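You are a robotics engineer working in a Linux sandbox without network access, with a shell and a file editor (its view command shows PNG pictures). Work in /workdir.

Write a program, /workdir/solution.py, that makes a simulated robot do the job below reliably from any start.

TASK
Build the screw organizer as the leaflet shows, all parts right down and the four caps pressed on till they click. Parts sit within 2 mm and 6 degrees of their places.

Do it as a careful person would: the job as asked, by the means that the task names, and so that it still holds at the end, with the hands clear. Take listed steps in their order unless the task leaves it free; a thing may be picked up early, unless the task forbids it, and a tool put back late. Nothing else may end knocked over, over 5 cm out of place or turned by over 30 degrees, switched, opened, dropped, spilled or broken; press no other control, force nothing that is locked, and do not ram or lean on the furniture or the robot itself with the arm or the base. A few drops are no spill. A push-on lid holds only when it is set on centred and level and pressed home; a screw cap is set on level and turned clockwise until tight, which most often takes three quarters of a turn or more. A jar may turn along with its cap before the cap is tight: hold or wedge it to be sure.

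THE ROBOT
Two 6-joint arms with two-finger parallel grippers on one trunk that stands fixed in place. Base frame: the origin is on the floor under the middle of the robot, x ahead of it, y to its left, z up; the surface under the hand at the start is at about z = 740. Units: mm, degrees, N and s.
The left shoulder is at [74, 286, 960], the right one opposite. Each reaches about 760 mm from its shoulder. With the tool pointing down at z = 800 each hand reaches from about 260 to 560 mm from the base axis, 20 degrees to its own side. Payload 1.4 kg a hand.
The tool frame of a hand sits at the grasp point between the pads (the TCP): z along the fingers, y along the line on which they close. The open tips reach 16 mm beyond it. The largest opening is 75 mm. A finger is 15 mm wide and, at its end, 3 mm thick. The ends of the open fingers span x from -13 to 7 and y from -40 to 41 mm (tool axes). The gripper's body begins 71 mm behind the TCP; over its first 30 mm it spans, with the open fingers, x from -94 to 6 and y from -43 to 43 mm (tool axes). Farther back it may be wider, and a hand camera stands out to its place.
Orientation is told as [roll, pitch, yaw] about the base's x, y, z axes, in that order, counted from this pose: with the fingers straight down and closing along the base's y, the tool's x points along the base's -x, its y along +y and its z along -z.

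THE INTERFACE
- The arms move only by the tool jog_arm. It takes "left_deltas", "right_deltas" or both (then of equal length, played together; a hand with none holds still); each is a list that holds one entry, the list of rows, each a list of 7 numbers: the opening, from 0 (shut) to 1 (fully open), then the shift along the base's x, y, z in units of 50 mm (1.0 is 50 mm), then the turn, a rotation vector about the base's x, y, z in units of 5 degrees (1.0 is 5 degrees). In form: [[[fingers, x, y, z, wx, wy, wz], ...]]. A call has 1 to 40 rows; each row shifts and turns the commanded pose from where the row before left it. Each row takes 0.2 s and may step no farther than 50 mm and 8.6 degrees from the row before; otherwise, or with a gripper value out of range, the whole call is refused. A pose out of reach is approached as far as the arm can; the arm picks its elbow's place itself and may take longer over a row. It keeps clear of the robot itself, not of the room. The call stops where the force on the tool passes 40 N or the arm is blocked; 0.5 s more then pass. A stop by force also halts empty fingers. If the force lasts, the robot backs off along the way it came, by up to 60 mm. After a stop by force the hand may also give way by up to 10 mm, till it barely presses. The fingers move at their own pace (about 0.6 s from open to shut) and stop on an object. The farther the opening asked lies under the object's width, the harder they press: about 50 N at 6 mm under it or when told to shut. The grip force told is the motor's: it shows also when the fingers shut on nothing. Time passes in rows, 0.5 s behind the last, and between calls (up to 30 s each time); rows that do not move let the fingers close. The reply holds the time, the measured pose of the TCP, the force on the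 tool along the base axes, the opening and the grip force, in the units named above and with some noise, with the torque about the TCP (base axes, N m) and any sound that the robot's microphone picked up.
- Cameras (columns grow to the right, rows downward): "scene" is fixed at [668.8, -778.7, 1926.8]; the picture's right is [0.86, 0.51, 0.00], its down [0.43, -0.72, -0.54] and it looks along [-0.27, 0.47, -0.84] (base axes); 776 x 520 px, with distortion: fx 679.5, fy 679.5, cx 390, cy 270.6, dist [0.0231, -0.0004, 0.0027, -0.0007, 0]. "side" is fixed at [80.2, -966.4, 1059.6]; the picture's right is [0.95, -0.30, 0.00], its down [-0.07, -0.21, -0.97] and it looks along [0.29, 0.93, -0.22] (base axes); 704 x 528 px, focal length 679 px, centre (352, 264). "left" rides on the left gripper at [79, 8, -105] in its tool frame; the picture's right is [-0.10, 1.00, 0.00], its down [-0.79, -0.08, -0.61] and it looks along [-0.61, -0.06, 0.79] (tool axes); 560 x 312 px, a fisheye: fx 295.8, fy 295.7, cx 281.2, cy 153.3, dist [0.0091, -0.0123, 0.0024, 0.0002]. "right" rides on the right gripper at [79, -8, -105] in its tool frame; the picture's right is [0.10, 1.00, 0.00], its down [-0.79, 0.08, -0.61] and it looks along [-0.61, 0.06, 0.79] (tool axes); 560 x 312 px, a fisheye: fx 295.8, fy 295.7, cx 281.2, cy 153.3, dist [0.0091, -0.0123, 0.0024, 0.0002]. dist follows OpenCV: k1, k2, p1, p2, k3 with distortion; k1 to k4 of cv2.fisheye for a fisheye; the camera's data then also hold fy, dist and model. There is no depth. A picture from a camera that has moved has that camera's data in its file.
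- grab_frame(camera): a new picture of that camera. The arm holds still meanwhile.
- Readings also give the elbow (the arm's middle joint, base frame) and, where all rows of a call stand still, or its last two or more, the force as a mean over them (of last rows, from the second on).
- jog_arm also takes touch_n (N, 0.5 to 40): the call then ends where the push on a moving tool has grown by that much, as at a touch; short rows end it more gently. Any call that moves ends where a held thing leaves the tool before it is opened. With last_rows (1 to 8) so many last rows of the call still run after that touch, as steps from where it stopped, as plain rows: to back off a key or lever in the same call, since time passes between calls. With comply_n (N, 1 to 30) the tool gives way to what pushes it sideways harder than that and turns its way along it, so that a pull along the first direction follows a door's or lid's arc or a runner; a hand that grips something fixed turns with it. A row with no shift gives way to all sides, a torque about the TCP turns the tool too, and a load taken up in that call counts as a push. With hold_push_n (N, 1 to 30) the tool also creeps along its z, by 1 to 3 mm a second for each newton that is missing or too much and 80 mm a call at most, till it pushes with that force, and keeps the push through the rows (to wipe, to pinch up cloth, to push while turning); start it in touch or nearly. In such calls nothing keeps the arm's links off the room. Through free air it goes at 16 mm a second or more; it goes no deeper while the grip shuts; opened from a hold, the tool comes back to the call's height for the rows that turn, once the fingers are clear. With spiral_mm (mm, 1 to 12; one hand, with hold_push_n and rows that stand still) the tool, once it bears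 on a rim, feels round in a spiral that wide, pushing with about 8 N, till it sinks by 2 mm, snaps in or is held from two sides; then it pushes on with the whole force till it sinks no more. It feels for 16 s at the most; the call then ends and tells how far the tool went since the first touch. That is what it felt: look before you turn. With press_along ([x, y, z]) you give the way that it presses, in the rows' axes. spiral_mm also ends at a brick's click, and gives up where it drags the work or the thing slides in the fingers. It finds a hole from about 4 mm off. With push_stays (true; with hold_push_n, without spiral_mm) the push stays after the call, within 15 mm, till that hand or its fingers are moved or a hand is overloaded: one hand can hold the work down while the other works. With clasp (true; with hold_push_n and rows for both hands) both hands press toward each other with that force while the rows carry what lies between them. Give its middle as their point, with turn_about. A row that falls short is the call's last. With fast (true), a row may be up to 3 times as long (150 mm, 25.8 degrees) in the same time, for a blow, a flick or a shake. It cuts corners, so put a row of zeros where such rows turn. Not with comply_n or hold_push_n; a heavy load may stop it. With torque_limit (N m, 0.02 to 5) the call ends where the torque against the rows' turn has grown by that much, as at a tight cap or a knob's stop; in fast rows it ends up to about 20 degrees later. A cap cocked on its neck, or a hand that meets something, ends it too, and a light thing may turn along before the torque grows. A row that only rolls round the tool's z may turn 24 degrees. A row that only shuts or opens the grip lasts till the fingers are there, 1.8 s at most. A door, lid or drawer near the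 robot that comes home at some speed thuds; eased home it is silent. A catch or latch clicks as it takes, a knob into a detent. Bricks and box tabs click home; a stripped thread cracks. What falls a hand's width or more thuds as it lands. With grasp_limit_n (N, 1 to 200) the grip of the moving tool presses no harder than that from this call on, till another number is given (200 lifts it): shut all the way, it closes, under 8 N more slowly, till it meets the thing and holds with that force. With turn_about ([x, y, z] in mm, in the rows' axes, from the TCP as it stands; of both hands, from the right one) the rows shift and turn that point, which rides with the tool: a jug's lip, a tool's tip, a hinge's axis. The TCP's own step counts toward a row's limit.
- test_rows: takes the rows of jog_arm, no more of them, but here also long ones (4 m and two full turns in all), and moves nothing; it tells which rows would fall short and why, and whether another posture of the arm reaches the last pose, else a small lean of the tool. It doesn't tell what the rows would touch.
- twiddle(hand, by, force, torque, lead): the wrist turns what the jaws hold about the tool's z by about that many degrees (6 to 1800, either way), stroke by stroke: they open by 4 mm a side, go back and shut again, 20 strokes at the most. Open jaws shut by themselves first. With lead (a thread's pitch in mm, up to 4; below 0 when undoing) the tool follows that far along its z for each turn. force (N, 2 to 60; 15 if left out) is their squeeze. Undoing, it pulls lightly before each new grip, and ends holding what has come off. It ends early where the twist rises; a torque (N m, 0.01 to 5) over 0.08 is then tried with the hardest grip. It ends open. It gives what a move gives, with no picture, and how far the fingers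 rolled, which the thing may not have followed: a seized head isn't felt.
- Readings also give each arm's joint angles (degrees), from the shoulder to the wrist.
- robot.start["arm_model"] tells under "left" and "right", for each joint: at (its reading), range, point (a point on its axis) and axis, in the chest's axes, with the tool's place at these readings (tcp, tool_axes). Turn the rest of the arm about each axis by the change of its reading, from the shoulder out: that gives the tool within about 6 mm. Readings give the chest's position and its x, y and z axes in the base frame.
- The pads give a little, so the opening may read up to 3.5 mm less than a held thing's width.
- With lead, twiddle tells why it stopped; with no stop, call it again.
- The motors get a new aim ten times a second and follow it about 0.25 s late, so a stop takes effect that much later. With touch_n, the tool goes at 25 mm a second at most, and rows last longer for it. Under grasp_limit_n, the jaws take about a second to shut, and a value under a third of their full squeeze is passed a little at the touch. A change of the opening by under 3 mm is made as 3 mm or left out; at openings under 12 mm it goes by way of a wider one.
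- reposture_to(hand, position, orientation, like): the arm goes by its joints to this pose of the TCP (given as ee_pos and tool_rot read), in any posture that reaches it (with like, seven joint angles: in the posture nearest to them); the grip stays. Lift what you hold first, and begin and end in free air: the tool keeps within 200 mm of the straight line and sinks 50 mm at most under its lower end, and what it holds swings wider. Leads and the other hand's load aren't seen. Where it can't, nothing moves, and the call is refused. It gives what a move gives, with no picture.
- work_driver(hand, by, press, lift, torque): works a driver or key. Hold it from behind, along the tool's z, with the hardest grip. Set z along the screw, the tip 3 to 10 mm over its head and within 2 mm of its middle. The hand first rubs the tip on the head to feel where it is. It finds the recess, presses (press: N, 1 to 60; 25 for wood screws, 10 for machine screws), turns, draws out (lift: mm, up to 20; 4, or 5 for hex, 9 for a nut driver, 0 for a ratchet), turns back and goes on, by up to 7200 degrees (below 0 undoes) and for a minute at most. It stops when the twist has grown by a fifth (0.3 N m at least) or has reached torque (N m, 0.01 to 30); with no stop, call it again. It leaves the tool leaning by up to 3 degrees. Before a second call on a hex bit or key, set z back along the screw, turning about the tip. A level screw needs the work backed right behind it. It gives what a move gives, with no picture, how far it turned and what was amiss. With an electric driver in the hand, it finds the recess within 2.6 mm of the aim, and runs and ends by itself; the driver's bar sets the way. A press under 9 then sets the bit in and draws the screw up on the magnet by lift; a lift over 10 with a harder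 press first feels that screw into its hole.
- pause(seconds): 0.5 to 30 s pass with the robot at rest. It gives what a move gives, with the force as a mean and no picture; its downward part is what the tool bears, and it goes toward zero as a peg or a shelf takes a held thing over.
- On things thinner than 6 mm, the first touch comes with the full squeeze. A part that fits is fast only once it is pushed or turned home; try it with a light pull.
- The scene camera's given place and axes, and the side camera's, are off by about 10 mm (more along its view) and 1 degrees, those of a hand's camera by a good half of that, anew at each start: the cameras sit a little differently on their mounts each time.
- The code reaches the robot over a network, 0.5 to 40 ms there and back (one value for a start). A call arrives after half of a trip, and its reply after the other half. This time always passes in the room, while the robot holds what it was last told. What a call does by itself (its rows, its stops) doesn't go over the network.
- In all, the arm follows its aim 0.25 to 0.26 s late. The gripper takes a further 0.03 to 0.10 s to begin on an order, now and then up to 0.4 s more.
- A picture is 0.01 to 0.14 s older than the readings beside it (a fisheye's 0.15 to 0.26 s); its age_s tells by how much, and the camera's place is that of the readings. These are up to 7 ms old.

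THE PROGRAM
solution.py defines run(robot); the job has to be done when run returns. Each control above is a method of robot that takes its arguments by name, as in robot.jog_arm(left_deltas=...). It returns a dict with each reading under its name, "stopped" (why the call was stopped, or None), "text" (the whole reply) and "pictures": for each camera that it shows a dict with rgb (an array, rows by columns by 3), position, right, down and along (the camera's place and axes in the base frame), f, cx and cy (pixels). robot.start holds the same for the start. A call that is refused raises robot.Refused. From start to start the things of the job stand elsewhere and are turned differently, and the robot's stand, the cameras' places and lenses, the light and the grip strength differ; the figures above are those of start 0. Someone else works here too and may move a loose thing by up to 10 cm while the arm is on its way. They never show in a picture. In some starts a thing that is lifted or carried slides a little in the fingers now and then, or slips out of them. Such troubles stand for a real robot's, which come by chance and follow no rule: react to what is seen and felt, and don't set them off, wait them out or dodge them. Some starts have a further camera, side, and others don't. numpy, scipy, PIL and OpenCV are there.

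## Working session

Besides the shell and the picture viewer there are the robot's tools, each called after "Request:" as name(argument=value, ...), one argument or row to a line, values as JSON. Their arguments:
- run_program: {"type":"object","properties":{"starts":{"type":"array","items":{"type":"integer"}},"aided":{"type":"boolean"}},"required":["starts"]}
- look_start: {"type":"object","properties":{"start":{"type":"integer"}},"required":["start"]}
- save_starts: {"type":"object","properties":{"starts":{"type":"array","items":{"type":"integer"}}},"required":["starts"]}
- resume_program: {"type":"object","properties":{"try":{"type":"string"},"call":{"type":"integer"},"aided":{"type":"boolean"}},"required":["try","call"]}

Start 0 reads:
time_s: 0.0
left_ee_pos: [267.8, 47.3, 967.2]
left_tool_rot: [0.6, -0.4, -0.8]
left_ft_force: [0.4, 0.0, 0.8]
left_ft_torque: [0.05, 0.01, -0.02]
left_opening: 75.0
left_gripper_force: 0.1
left_joint angles: [45.4, 18.9, 0.0, 85.4, 75.9, 90.7, 44.6]
left_elbow: [134.0, 225.1, 1210.0]
right_ee_pos: [337.8, -201.8, 965.7]
right_tool_rot: [0.8, 0.2, 0.4]
right_ft_force: [0.3, 0.0, 0.3]
right_ft_torque: [0.06, -0.01, 0.02]
right_opening: 75.0
right_gripper_force: 0.1
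right_joint angles: [16.7, 14.1, 0.0, 92.0, 73.8, 89.2, 16.2]
right_elbow: [141.1, -275.9, 1216.0]
chest position: [-0.1, -0.1, 960.0]
chest axes: [[1.0, -0.0004, 0.0], [0.0004, 1.0, 0.0], [0.0, 0.0, 1.0]]
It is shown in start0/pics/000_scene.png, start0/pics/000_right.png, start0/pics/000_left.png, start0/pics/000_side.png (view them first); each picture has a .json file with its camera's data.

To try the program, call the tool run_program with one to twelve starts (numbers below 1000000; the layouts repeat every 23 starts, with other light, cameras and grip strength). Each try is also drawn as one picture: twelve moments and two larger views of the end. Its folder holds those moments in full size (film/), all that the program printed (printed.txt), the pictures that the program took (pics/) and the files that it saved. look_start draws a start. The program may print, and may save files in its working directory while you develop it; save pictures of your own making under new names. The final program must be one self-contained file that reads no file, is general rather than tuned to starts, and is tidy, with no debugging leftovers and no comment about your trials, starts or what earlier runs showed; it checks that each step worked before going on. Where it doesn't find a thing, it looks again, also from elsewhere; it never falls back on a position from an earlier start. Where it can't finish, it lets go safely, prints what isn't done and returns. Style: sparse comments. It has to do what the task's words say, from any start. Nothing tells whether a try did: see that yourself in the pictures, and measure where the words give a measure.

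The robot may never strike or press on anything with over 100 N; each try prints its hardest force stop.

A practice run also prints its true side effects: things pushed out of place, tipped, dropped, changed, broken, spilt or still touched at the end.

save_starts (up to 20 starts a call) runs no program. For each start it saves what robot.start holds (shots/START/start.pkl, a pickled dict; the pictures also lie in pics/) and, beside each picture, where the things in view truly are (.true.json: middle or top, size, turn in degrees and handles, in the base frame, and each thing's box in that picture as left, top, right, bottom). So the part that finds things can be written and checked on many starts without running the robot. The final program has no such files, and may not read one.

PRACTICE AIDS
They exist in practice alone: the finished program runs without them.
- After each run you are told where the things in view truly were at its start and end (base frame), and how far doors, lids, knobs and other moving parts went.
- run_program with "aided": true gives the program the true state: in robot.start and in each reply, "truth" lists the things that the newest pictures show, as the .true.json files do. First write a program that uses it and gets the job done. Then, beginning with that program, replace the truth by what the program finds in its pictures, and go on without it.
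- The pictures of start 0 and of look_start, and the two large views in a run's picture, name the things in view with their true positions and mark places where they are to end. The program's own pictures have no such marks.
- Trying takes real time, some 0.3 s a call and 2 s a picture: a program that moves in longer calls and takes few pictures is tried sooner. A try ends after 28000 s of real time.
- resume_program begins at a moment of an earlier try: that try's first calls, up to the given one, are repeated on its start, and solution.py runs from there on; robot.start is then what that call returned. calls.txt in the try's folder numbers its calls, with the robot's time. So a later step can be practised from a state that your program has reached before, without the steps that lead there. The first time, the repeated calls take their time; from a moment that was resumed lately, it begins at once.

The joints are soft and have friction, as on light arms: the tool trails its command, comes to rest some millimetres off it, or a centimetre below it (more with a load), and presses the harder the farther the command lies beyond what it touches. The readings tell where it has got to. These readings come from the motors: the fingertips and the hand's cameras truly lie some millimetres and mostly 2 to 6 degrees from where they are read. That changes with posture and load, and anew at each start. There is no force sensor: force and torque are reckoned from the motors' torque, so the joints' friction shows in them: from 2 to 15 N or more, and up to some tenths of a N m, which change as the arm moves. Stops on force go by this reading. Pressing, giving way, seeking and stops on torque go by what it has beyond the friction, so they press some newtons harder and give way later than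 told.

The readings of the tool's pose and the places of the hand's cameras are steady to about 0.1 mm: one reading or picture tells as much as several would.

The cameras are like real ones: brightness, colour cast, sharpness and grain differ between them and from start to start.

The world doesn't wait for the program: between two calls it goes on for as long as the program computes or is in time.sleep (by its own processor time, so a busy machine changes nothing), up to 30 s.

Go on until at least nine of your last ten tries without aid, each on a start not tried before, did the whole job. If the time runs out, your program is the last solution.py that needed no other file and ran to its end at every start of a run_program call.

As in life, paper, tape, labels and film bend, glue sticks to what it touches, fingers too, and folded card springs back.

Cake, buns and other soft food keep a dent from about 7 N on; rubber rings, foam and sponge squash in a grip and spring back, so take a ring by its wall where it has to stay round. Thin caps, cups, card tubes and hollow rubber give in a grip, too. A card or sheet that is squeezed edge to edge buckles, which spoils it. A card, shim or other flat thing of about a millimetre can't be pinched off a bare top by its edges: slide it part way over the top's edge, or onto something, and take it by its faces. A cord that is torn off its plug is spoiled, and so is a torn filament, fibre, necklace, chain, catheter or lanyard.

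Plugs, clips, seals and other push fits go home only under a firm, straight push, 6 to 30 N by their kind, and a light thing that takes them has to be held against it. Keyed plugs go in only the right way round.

```bash
cd /workdir; ls -laR . | head -50; nproc; free -g; python3 -c "import cv2, scipy, numpy; print(cv2.__version__, scipy.__version__, numpy.__version__)"; python3 --version; pip list 2>/dev/null
```

```text
.:
total 16
drwxr-xr-x  4 agent agent 4096 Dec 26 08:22 .
drwxr-xr-x 22 root  root  4096 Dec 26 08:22 ..
drwxr-xr-x  2 agent agent 4096 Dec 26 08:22 pics
drwxr-xr-x  3 agent agent 4096 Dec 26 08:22 start0

./pics:
total 8
drwxr-xr-x 2 agent agent 4096 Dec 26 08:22 .
drwxr-xr-x 4 agent agent 4096 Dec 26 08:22 ..

./start0:
total 12
drwxr-xr-x 3 agent agent 4096 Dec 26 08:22 .
drwxr-xr-x 4 agent agent 4096 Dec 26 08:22 ..
drwxr-xr-x 2 agent agent 4096 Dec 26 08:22 pics

./start0/pics:
total 1732
drwxr-xr-x 2 agent agent   4096 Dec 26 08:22 .
drwxr-xr-x 3 agent agent   4096 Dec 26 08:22 ..
-rw-r--r-- 1 agent agent    272 Jan  1  1970 000_left.json
-rw-r--r-- 1 agent agent 267249 Jan  1  1970 000_left.png
-rw-r--r-- 1 agent agent    273 Jan  1  1970 000_right.json
-rw-r--r-- 1 agent agent 274160 Jan  1  1970 000_right.png
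-rw-r--r-- 1 agent agent    275 Jan  1  1970 000_scene.json
-rw-r--r-- 1 agent agent 569307 Jan  1  1970 000_scene.png
-rw-r--r-- 1 agent agent    196 Jan  1  1970 000_side.json
-rw-r--r-- 1 agent agent 633738 Jan  1  1970 000_side.png
2
               total        used        free      shared  buff/cache   available
Mem:               3           0           3           0           0           3
Swap:              0           0           0
4.12.0 1.16.1 2.3.5
Python 3.13.15
```

View /workdir/start0/pics/000_scene.png

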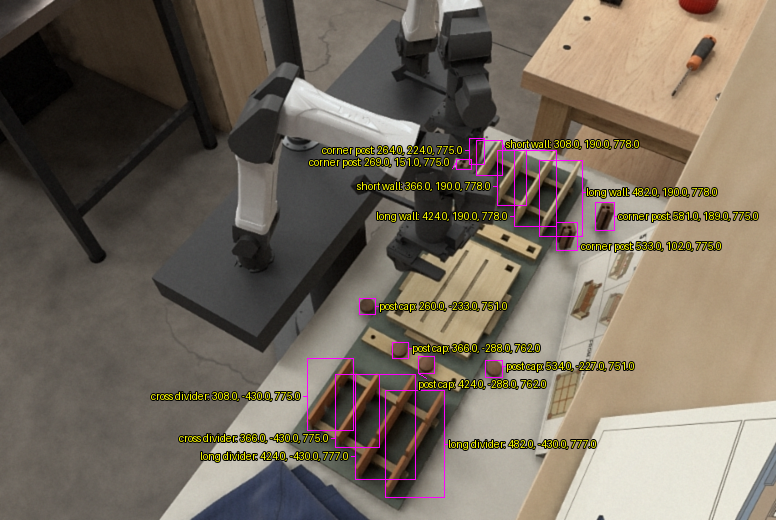

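View /workdir/start0/pics/000_right.png

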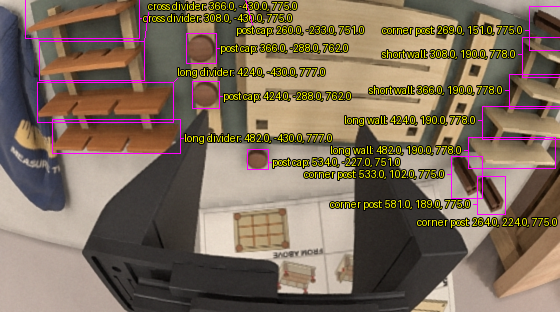

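View /workdir/start0/pics/000_left.png

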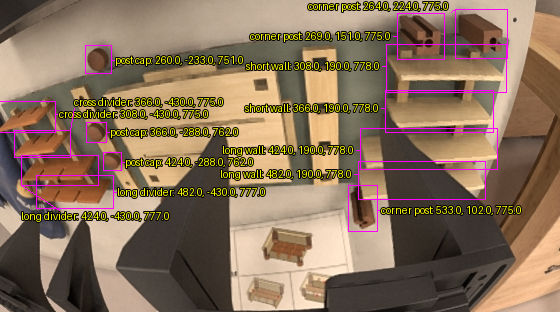

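View /workdir/start0/pics/000_side.png

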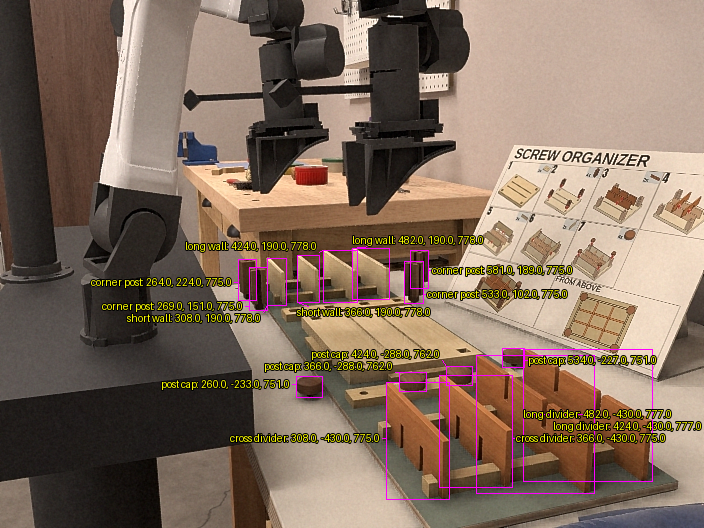

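Request:
save_starts(
  starts=[0,1,2,3,4,5,6,7,8,9,10,11,12,13,14,15,16,17,18,19],
)

```text
shots/0: start.pkl, pics/000_scene.true.json, pics/000_right.true.json, pics/000_left.true.json, pics/000_side.true.json
shots/1: start.pkl, pics/000_scene.true.json, pics/000_right.true.json, pics/000_left.true.json, pics/000_side.true.json
shots/2: start.pkl, pics/000_scene.true.json, pics/000_right.true.json, pics/000_left.true.json, pics/000_side.true.json
shots/3: start.pkl, pics/000_scene.true.json, pics/000_right.true.json, pics/000_left.true.json, pics/000_side.true.json
shots/4: start.pkl, pics/000_scene.true.json, pics/000_right.true.json, pics/000_left.true.json, pics/000_side.true.json
shots/5: start.pkl, pics/000_scene.true.json, pics/000_right.true.json, pics/000_left.true.json, pics/000_side.true.json
shots/6: start.pkl, pics/000_scene.true.json, pics/000_right.true.json, pics/000_left.true.json, pics/000_side.true.json
shots/7: start.pkl, pics/000_scene.true.json, pics/000_right.true.json, pics/000_left.true.json, pics/000_side.true.json
shots/8: start.pkl, pics/000_scene.true.json, pics/000_right.true.json, pics/000_left.true.json, pics/000_side.true.json
shots/9: start.pkl, pics/000_scene.true.json, pics/000_right.true.json, pics/000_left.true.json, pics/000_side.true.json
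shots/10: start.pkl, pics/000_scene.true.json, pics/000_right.true.json, pics/000_left.true.json, pics/000_side.true.json
shots/11: start.pkl, pics/000_scene.true.json, pics/000_right.true.json, pics/000_left.true.json, pics/000_side.true.json
shots/12: start.pkl, pics/000_scene.true.json, pics/000_right.true.json, pics/000_left.true.json, pics/000_side.true.json
shots/13: start.pkl, pics/000_scene.true.json, pics/000_right.true.json, pics/000_left.true.json, pics/000_side.true.json
shots/14: start.pkl, pics/000_scene.true.json, pics/000_right.true.json, pics/000_left.true.json, pics/000_side.true.json
shots/15: start.pkl, pics/000_scene.true.json, pics/000_right.true.json, pics/000_left.true.json, pics/000_side.true.json
shots/16: start.pkl, pics/000_scene.true.json, pics/000_right.true.json, pics/000_left.true.json, pics/000_side.true.json
shots/17: start.pkl, pics/000_scene.true.json, pics/000_right.true.json, pics/000_left.true.json, pics/000_side.true.json
shots/18: start.pkl, pics/000_scene.true.json, pics/000_right.true.json, pics/000_left.true.json, pics/000_side.true.json
shots/19: start.pkl, pics/000_scene.true.json, pics/000_right.true.json, pics/000_left.true.json, pics/000_side.true.json
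```

```bash
cd /workdir; for f in start0/pics/*.json; do echo $f; cat $f; echo; done; ls -R shots | head -40
```

```text
start0/pics/000_left.json
{"position": [187.1, 55.7, 1071.0], "right": [0.1127, 0.9936, 0.0112], "down": [0.7822, -0.0956, 0.6157], "along": [0.6128, -0.0607, -0.7879], "f": 295.8, "cx": 281.2, "cy": 153.3, "fy": 295.7, "dist": [0.0091, -0.0123, 0.0024, 0.0002], "model": "fisheye", "age_s": 0.192}
start0/pics/000_right.json
{"position": [259.2, -211.1, 1069.7], "right": [-0.1036, 0.9945, 0.0145], "down": [0.7889, 0.0734, 0.6101], "along": [0.6057, 0.0747, -0.7922], "f": 295.8, "cx": 281.2, "cy": 153.3, "fy": 295.7, "dist": [0.0091, -0.0123, 0.0024, 0.0002], "model": "fisheye", "age_s": 0.234}
start0/pics/000_scene.json
{"position": [668.8, -778.7, 1926.8], "right": [0.8622, 0.5066, 0.0], "down": [0.4256, -0.7243, -0.5425], "along": [-0.2749, 0.4677, -0.8401], "f": 679.5, "cx": 390.0, "cy": 270.6, "fy": 679.5, "dist": [0.0231, -0.0004, 0.0027, -0.0007, 0], "model": "radial", "age_s": 0.038}
start0/pics/000_side.json
{"position": [80.2, -966.4, 1059.6], "right": [0.9538, -0.3005, 0.0], "down": [-0.0674, -0.2139, -0.9745], "along": [0.2929, 0.9295, -0.2242], "f": 679.3, "cx": 352.0, "cy": 264.0, "age_s": 0.033}
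shots:
0
1
10
11
12
13
14
15
16
17
18
19
2
3
4
5
6
7
8
9

shots/0:
pics
start.pkl

shots/0/pics:
000_left.json
000_left.png
000_left.true.json
000_right.json
000_right.png
000_right.true.json
000_scene.json
000_scene.png
000_scene.true.json
000_side.json
000_side.png
000_side.true.json
```

```bash
cd /workdir; cat shots/0/pics/000_scene.true.json; echo; python3 -c "
import pickle
d=pickle.load(open('shots/0/start.pkl','rb'))
for k,v in d.items():
    if k=='pictures':
        for c,p in v.items(): print(c,{a:(b.shape if hasattr(b,'shape') else b) for a,b in p.items()})
    else: print(k,':',v)
"
```

```text
{"time_s": 0.0, "things": [{"name": "corner post", "centre": [269.0, 151.0, 775.0], "size": [24.0, 24.0, 70.0], "yaw": -178.0, "tilt": 0, "foot_top_z": [740.0, 810.0], "box": [456, 159, 471, 169]}, {"name": "corner post", "centre": [264.0, 224.0, 775.0], "size": [24.0, 24.0, 70.0], "yaw": 8.0, "tilt": 0, "foot_top_z": [740.0, 810.0], "box": [469, 138, 484, 164]}, {"name": "corner post", "centre": [533.0, 102.0, 775.0], "size": [24.0, 24.0, 70.0], "yaw": -143.0, "tilt": 0, "foot_top_z": [740.0, 810.0], "box": [556, 222, 577, 250]}, {"name": "corner post", "centre": [581.0, 189.0, 775.0], "size": [24.0, 24.0, 70.0], "yaw": -156.0, "tilt": 0, "foot_top_z": [740.0, 810.0], "box": [595, 202, 614, 230]}, {"name": "long wall", "centre": [482.0, 190.0, 778.0], "size": [187.0, 6.0, 57.0], "yaw": -90.0, "tilt": 0, "foot_top_z": [749.0, 806.0], "box": [539, 160, 582, 236]}, {"name": "long wall", "centre": [424.0, 190.0, 778.0], "size": [187.0, 6.0, 57.0], "yaw": -90.0, "tilt": 0, "foot_top_z": [749.0, 806.0], "box": [514, 150, 556, 226]}, {"name": "short wall", "centre": [366.0, 190.0, 778.0], "size": [127.0, 6.0, 57.0], "yaw": -90.0, "tilt": 0, "foot_top_z": [749.0, 806.0], "box":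 [497, 150, 526, 205]}, {"name": "short wall", "centre": [308.0, 190.0, 778.0], "size": [127.0, 6.0, 57.0], "yaw": -90.0, "tilt": 0, "foot_top_z": [749.0, 806.0], "box": [476, 140, 502, 175]}, {"name": "long divider", "centre": [424.0, -430.0, 777.0], "size": [191.0, 6.0, 56.0], "yaw": -90.0, "tilt": 0, "foot_top_z": [749.0, 805.0], "box": [355, 374, 415, 479]}, {"name": "cross divider", "centre": [308.0, -430.0, 775.0], "size": [131.0, 6.0, 52.0], "yaw": -90.0, "tilt": 0, "foot_top_z": [749.0, 801.0], "box": [307, 358, 353, 430]}, {"name": "long divider", "centre": [482.0, -430.0, 777.0], "size": [191.0, 6.0, 56.0], "yaw": -90.0, "tilt": 0, "foot_top_z": [749.0, 805.0], "box": [385, 390, 444, 497]}, {"name": "cross divider", "centre": [366.0, -430.0, 775.0], "size": [131.0, 6.0, 52.0], "yaw": -90.0, "tilt": 0, "foot_top_z": [749.0, 801.0], "box": [335, 374, 379, 447]}, {"name": "post cap", "centre": [260.0, -233.0, 751.0], "size": [30.0, 30.0, 22.0], "yaw": -48.0, "tilt": 0, "foot_top_z": [740.0, 762.0], "box": [359, 298, 375, 314]}, {"name": "post cap", "centre": [366.0, -288.0, 762.0], "size": [30.0, 30.0, 22.0], "yaw": -90.0, "tilt": 0, "foot_top_z": [751.0, 773.0], "box": [392, 342, 408, 358]}, {"name": "post cap", "centre": [424.0, -288.0, 762.0], "size": [30.0, 30.0, 22.0], "yaw": -90.0, "tilt": 0, "foot_top_z": [751.0, 773.0], "box": [418, 356, 434, 373]}, {"name": "post cap", "centre": [534.0, -227.0, 751.0], "size": [30.0, 30.0, 22.0], "yaw": 121.0, "tilt": 0, "foot_top_z": [740.0, 762.0], "box": [485, 360, 502, 377]}]}
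stopped : None
text : time_s: 0.0
left_ee_pos: [267.8, 47.3, 967.2]
left_tool_rot: [0.6, -0.4, -0.8]
left_ft_force: [0.4, 0.0, 0.8]
left_ft_torque: [0.05, 0.01, -0.02]
left_opening: 75.0
left_gripper_force: 0.1
left_joint angles: [45.4, 18.9, 0.0, 85.4, 75.9, 90.7, 44.6]
left_elbow: [134.0, 225.1, 1210.0]
right_ee_pos: [337.8, -201.8, 965.7]
right_tool_rot: [0.8, 0.2, 0.4]
right_ft_force: [0.3, 0.0, 0.3]
right_ft_torque: [0.06, -0.01, 0.02]
right_opening: 75.0
right_gripper_force: 0.1
right_joint angles: [16.7, 14.1, 0.0, 92.0, 73.8, 89.2, 16.2]
right_elbow: [141.1, -275.9, 1216.0]
chest position: [-0.1, -0.1, 960.0]
chest axes: [[1.0, -0.0004, 0.0], [0.0004, 1.0, 0.0], [0.0, 0.0, 1.0]]
time_s : 0.0
left_ee_pos : [267.8, 47.3, 967.2]
left_tool_rot : [0.6, -0.4, -0.8]
left_ft_force : [0.4, 0.0, 0.8]
left_ft_torque : [0.05, 0.01, -0.02]
left_opening : 75.0
left_gripper_force : 0.1
left_joint angles : [45.4, 18.9, 0.0, 85.4, 75.9, 90.7, 44.6]
left_elbow : [134.0, 225.1, 1210.0]
right_ee_pos : [337.8, -201.8, 965.7]
right_tool_rot : [0.8, 0.2, 0.4]
right_ft_force : [0.3, 0.0, 0.3]
right_ft_torque : [0.06, -0.01, 0.02]
right_opening : 75.0
right_gripper_force : 0.1
right_joint angles : [16.7, 14.1, 0.0, 92.0, 73.8, 89.2, 16.2]
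right_elbow : [141.1, -275.9, 1216.0]
chest position : [-0.1, -0.1, 960.0]
chest axes : [[1.0, -0.0004, 0.0], [0.0004, 1.0, 0.0], [0.0, 0.0, 1.0]]
scene {'position': (3,), 'right': (3,), 'down': (3,), 'along': (3,), 'f': 679.5, 'cx': 390.0, 'cy': 270.6, 'fy': 679.5, 'dist': (5,), 'model': 'radial', 'age_s': 0.038, 'rgb': (520, 776, 3)}
right {'position': (3,), 'right': (3,), 'down': (3,), 'along': (3,), 'f': 295.8, 'cx': 281.2, 'cy': 153.3, 'fy': 295.7, 'dist': (4,), 'model': 'fisheye', 'age_s': 0.234, 'rgb': (312, 560, 3)}
left {'position': (3,), 'right': (3,), 'down': (3,), 'along': (3,), 'f': 295.8, 'cx': 281.2, 'cy': 153.3, 'fy': 295.7, 'dist': (4,), 'model': 'fisheye', 'age_s': 0.192, 'rgb': (312, 560, 3)}
side {'position': (3,), 'right': (3,), 'down': (3,), 'along': (3,), 'f': 679.3, 'cx': 352.0, 'cy': 264.0, 'age_s': 0.033, 'rgb': (528, 704, 3)}
arm_model : {'left': {'at': [45.45, 18.89, 0.0, 85.36, 75.9, 90.67, 44.65], 'range': [[-148.0, 173.0], [-88.0, 118.0], [0.0, 0.0], [2.0, 175.0], [-88.0, 88.0], [2.0, 178.0], [-118.0, 118.0]], 'point': [[60.0, 300.0, -40.9], [74.0, 285.7, 0.0], [74.0, 285.7, 0.0], [134.0, 224.8, 249.8], [310.9, 45.1, 247.6], [338.5, 17.1, 173.5], [311.0, 45.6, 138.3]], 'axis': [[0.0, 0.0, -1.0], [0.7126, 0.7016, 0.0], [0.0, 0.0, 0.0], [0.7126, 0.7016, 0.0], [0.7126, 0.7016, 0.0], [0.7016, -0.7126, -0.0026], [-0.0065, -0.01, 0.9999]], 'slides': [False, False, False, False, False, False, False], 'tcp': [267.9, 47.5, 7.1], 'tool_axes': [[-0.9999, 0.014, -0.0063], [0.0139, 0.9999, 0.0101], [0.0065, 0.01, -0.9999]]}, 'right': {'at': [16.65, 14.11, 0.0, 92.01, 73.81, 89.22, 16.21], 'range': [[-148.0, 173.0], [-88.0, 118.0], [0.0, 0.0], [2.0, 175.0], [-88.0, 88.0], [2.0, 178.0], [-118.0, 118.0]], 'point': [[60.0, -300.0, -40.9], [79.2, -294.2, 0.0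], [79.2, -294.2, 0.0], [140.8, -275.8, 256.0], [382.3, -203.6, 245.6], [420.2, -192.3, 171.7], [382.3, -203.1, 136.3]], 'axis': [[0.0, 0.0, 1.0], [-0.2866, 0.9581, 0.0], [0.0, 0.0, 0.0], [-0.2866, 0.9581, 0.0], [-0.2866, 0.9581, 0.0], [-0.9581, -0.2866, -0.0011], [-0.0029, 0.0134, -0.9999]], 'slides': [False, False, False, False, False, False, False], 'tcp': [337.9, -201.7, 5.5], 'tool_axes': [[-1.0, -0.0077, 0.0028], [-0.0077, 0.9999, 0.0134], [-0.0029, 0.0134, -0.9999]]}}
```

Request:
save_starts(
  starts=[20,21,22,23,24,25,26,27,28,29,30,31,32,33,34,35,36,37,38,39],
)

```text
shots/20: start.pkl, pics/000_scene.true.json, pics/000_right.true.json, pics/000_left.true.json, pics/000_side.true.json
shots/21: start.pkl, pics/000_scene.true.json, pics/000_right.true.json, pics/000_left.true.json, pics/000_side.true.json
shots/22: start.pkl, pics/000_scene.true.json, pics/000_right.true.json, pics/000_left.true.json, pics/000_side.true.json
shots/23: start.pkl, pics/000_scene.true.json, pics/000_right.true.json, pics/000_left.true.json, pics/000_side.true.json
shots/24: start.pkl, pics/000_scene.true.json, pics/000_right.true.json, pics/000_left.true.json, pics/000_side.true.json
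shots/25: start.pkl, pics/000_scene.true.json, pics/000_right.true.json, pics/000_left.true.json, pics/000_side.true.json
shots/26: start.pkl, pics/000_scene.true.json, pics/000_right.true.json, pics/000_left.true.json, pics/000_side.true.json
shots/27: start.pkl, pics/000_scene.true.json, pics/000_right.true.json, pics/000_left.true.json, pics/000_side.true.json
shots/28: start.pkl, pics/000_scene.true.json, pics/000_right.true.json, pics/000_left.true.json, pics/000_side.true.json
shots/29: start.pkl, pics/000_scene.true.json, pics/000_right.true.json, pics/000_left.true.json, pics/000_side.true.json
shots/30: start.pkl, pics/000_scene.true.json, pics/000_right.true.json, pics/000_left.true.json, pics/000_side.true.json
shots/31: start.pkl, pics/000_scene.true.json, pics/000_right.true.json, pics/000_left.true.json, pics/000_side.true.json
shots/32: start.pkl, pics/000_scene.true.json, pics/000_right.true.json, pics/000_left.true.json, pics/000_side.true.json
shots/33: start.pkl, pics/000_scene.true.json, pics/000_right.true.json, pics/000_left.true.json, pics/000_side.true.json
shots/34: start.pkl, pics/000_scene.true.json, pics/000_right.true.json, pics/000_left.true.json, pics/000_side.true.json
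shots/35: start.pkl, pics/000_scene.true.json, pics/000_right.true.json, pics/000_left.true.json, pics/000_side.true.json
shots/36: start.pkl, pics/000_scene.true.json, pics/000_right.true.json, pics/000_left.true.json, pics/000_side.true.json
shots/37: start.pkl, pics/000_scene.true.json, pics/000_right.true.json, pics/000_left.true.json, pics/000_side.true.json
shots/38: start.pkl, pics/000_scene.true.json, pics/000_right.true.json, pics/000_left.true.json, pics/000_side.true.json
shots/39: start.pkl, pics/000_scene.true.json, pics/000_right.true.json, pics/000_left.true.json, pics/000_side.true.json
```

```bash
cd /workdir; mkdir -p v; cat > tools.py <<'E'
import pickle, json, numpy as np, cv2
def load(s): return pickle.load(open(f'/workdir/shots/{s}/start.pkl','rb'))
def truth(s):
    out=[]
    for c in ['scene','right','left','side']:
        try: t=json.load(open(f'/workdir/shots/{s}/pics/000_{c}.true.json'))['things']
        except FileNotFoundError: continue
        for o in t:
            if not any(o['name']==p['name'] and o['centre']==p['centre'] for p in out): out.append(o)
    return out
def save(name,rgb): cv2.imwrite('/workdir/v/'+name+'.png',np.ascontiguousarray(rgb[...,::-1]))
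def zoom(rgb,x0,y0,x1,y1,k): return cv2.resize(rgb[y0:y1,x0:x1],None,fx=k,fy=k,interpolation=cv2.INTER_CUBIC)
E
python3 -c "
from tools import *
d=load(0)
save('a',zoom(d['pictures']['side']['rgb'],440,130,704,390,4))
save('b',zoom(d['pictures']['scene']['rgb'],290,120,640,520,3))
save('c',zoom(d['pictures']['right']['rgb'],0,0,560,312,2.5))
save('d',zoom(d['pictures']['left']['rgb'],0,0,560,312,2.5))
save('e',zoom(d['pictures']['side']['rgb'],220,230,704,528,3))
for s in range(40):
    d=load(s); print(s,list(d['pictures']),d['left_ee_pos'],d['right_ee_pos'],d['chest position'])
"
```

```text
0 ['scene', 'right', 'left', 'side'] [267.8, 47.3, 967.2] [337.8, -201.8, 965.7] [-0.1, -0.1, 960.0]
1 ['scene', 'right', 'left', 'side'] [299.5, 141.2, 1024.5] [317.4, -99.3, 966.1] [0.0, -0.0, 960.0]
2 ['scene', 'right', 'left', 'side'] [334.2, 211.4, 965.5] [319.1, -87.5, 966.3] [-0.0, -0.0, 959.9]
3 ['scene', 'right', 'left', 'side'] [317.3, 100.5, 967.3] [310.1, -136.9, 970.9] [-0.1, 0.1, 959.9]
4 ['scene', 'right', 'left', 'side'] [301.8, 144.6, 965.4] [277.8, -438.7, 993.9] [0.1, 0.1, 959.8]
5 ['scene', 'right', 'left', 'side'] [246.8, 478.3, 1015.5] [276.8, -445.3, 1007.5] [0.1, 0.0, 959.9]
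6 ['scene', 'right', 'left', 'side'] [276.4, 441.1, 986.4] [298.0, -145.8, 1013.0] [-0.1, -0.2, 960.0]
7 ['scene', 'right', 'left', 'side'] [309.7, 369.3, 964.2] [216.2, -612.7, 966.9] [-0.1, 0.1, 959.9]
8 ['scene', 'right', 'left', 'side'] [235.8, 490.4, 1004.3] [314.2, -112.4, 965.5] [0.0, -0.0, 960.0]
9 ['scene', 'right', 'left', 'side'] [310.2, 128.2, 990.5] [313.7, -106.4, 966.2] [-0.0, -0.1, 960.0]
10 ['scene', 'right', 'left', 'side'] [310.5, 365.8, 961.0] [246.1, -305.9, 1024.1] [-0.0, 0.1, 959.9]
11 ['scene', 'right', 'left', 'side'] [307.0, 136.6, 965.8] [273.3, -441.9, 960.1] [0.1, -0.0, 960.1]
12 ['scene', 'right', 'left', 'side'] [343.0, 272.7, 964.8] [284.7, -423.8, 962.4] [-0.0, -0.0, 960.1]
13 ['scene', 'right', 'left', 'side'] [365.7, 210.4, 966.1] [252.2, -101.5, 1023.9] [0.1, 0.0, 960.0]
14 ['scene', 'right', 'left', 'side'] [311.4, 241.9, 965.5] [285.7, -419.8, 960.2] [-0.2, 0.2, 960.0]
15 ['scene', 'right', 'left', 'side'] [303.3, 134.1, 965.6] [267.6, -460.3, 962.0] [-0.1, 0.0, 960.0]
16 ['scene', 'right', 'left', 'side'] [303.3, 138.7, 967.2] [275.3, -445.0, 963.2] [0.0, 0.1, 960.1]
17 ['scene', 'right', 'left', 'side'] [313.9, 106.5, 966.7] [305.8, -128.2, 964.6] [0.1, -0.0, 960.0]
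18 ['scene', 'right', 'left', 'side'] [251.6, 478.8, 1003.9] [272.0, -445.8, 962.7] [0.0, -0.2, 960.1]
19 ['scene', 'right', 'left', 'side'] [246.3, 481.2, 963.4] [275.5, -445.0, 984.4] [-0.0, 0.0, 960.0]
20 ['scene', 'right', 'left', 'side'] [312.2, 362.2, 966.2] [172.0, -527.6, 1005.5] [0.1, 0.1, 960.0]
21 ['scene', 'right', 'left', 'side'] [266.6, 68.0, 965.7] [323.0, -225.8, 965.6] [-0.1, 0.0, 959.9]
22 ['scene', 'right', 'left', 'side'] [289.2, 421.9, 961.9] [332.4, -213.0, 965.1] [-0.1, -0.0, 960.0]
23 ['scene', 'right', 'left', 'side'] [321.1, 98.1, 964.8] [309.0, -245.2, 1026.5] [-0.2, -0.0, 960.0]
24 ['scene', 'right', 'left', 'side'] [296.1, 155.5, 965.0] [277.3, -443.3, 997.5] [0.0, 0.1, 959.9]
25 ['scene', 'right', 'left', 'side'] [326.9, 225.9, 998.5] [312.5, -117.2, 965.6] [-0.0, -0.1, 960.2]
26 ['scene', 'right', 'left', 'side'] [279.3, 440.2, 1013.7] [291.5, -163.4, 1024.6] [-0.1, 0.2, 960.0]
27 ['scene', 'right', 'left', 'side'] [349.1, 187.6, 965.4] [316.4, -104.4, 965.6] [0.0, 0.1, 959.9]
28 ['scene', 'right', 'left', 'side'] [248.6, 484.8, 962.0] [312.7, -114.3, 965.9] [0.0, 0.0, 959.9]
29 ['scene', 'right', 'left', 'side'] [276.8, 443.3, 962.4] [291.9, -157.2, 995.9] [-0.1, 0.1, 959.9]
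30 ['scene', 'right', 'left', 'side'] [309.9, 370.3, 986.6] [178.3, -524.2, 1011.7] [-0.0, -0.0, 960.2]
31 ['scene', 'right', 'left', 'side'] [236.4, 489.0, 1012.9] [319.6, -88.3, 966.2] [-0.0, -0.0, 959.8]
32 ['scene', 'right', 'left', 'side'] [305.2, 138.3, 1015.2] [272.2, -445.2, 961.2] [0.2, -0.1, 960.0]
33 ['scene', 'right', 'left', 'side'] [310.7, 364.1, 962.3] [174.4, -526.6, 963.4] [0.1, 0.1, 959.9]
34 ['scene', 'right', 'left', 'side'] [328.5, 222.9, 965.2] [276.0, -441.7, 961.9] [-0.0, 0.1, 959.9]
35 ['scene', 'right', 'left', 'side'] [331.7, 218.8, 964.9] [284.9, -423.7, 962.4] [-0.0, -0.0, 959.9]
36 ['scene', 'right', 'left', 'side'] [336.3, 211.3, 966.6] [301.3, -142.2, 965.5] [0.1, -0.0, 960.2]
37 ['scene', 'right', 'left', 'side'] [229.9, 498.5, 1015.3] [286.4, -420.2, 960.4] [0.0, 0.0, 960.0]
38 ['scene', 'right', 'left', 'side'] [296.6, 151.8, 965.2] [267.0, -459.8, 961.8] [0.1, -0.2, 960.0]
39 ['scene', 'right', 'left', 'side'] [333.4, 213.0, 994.2] [273.0, -442.6, 984.0] [-0.1, -0.0, 959.8]
```

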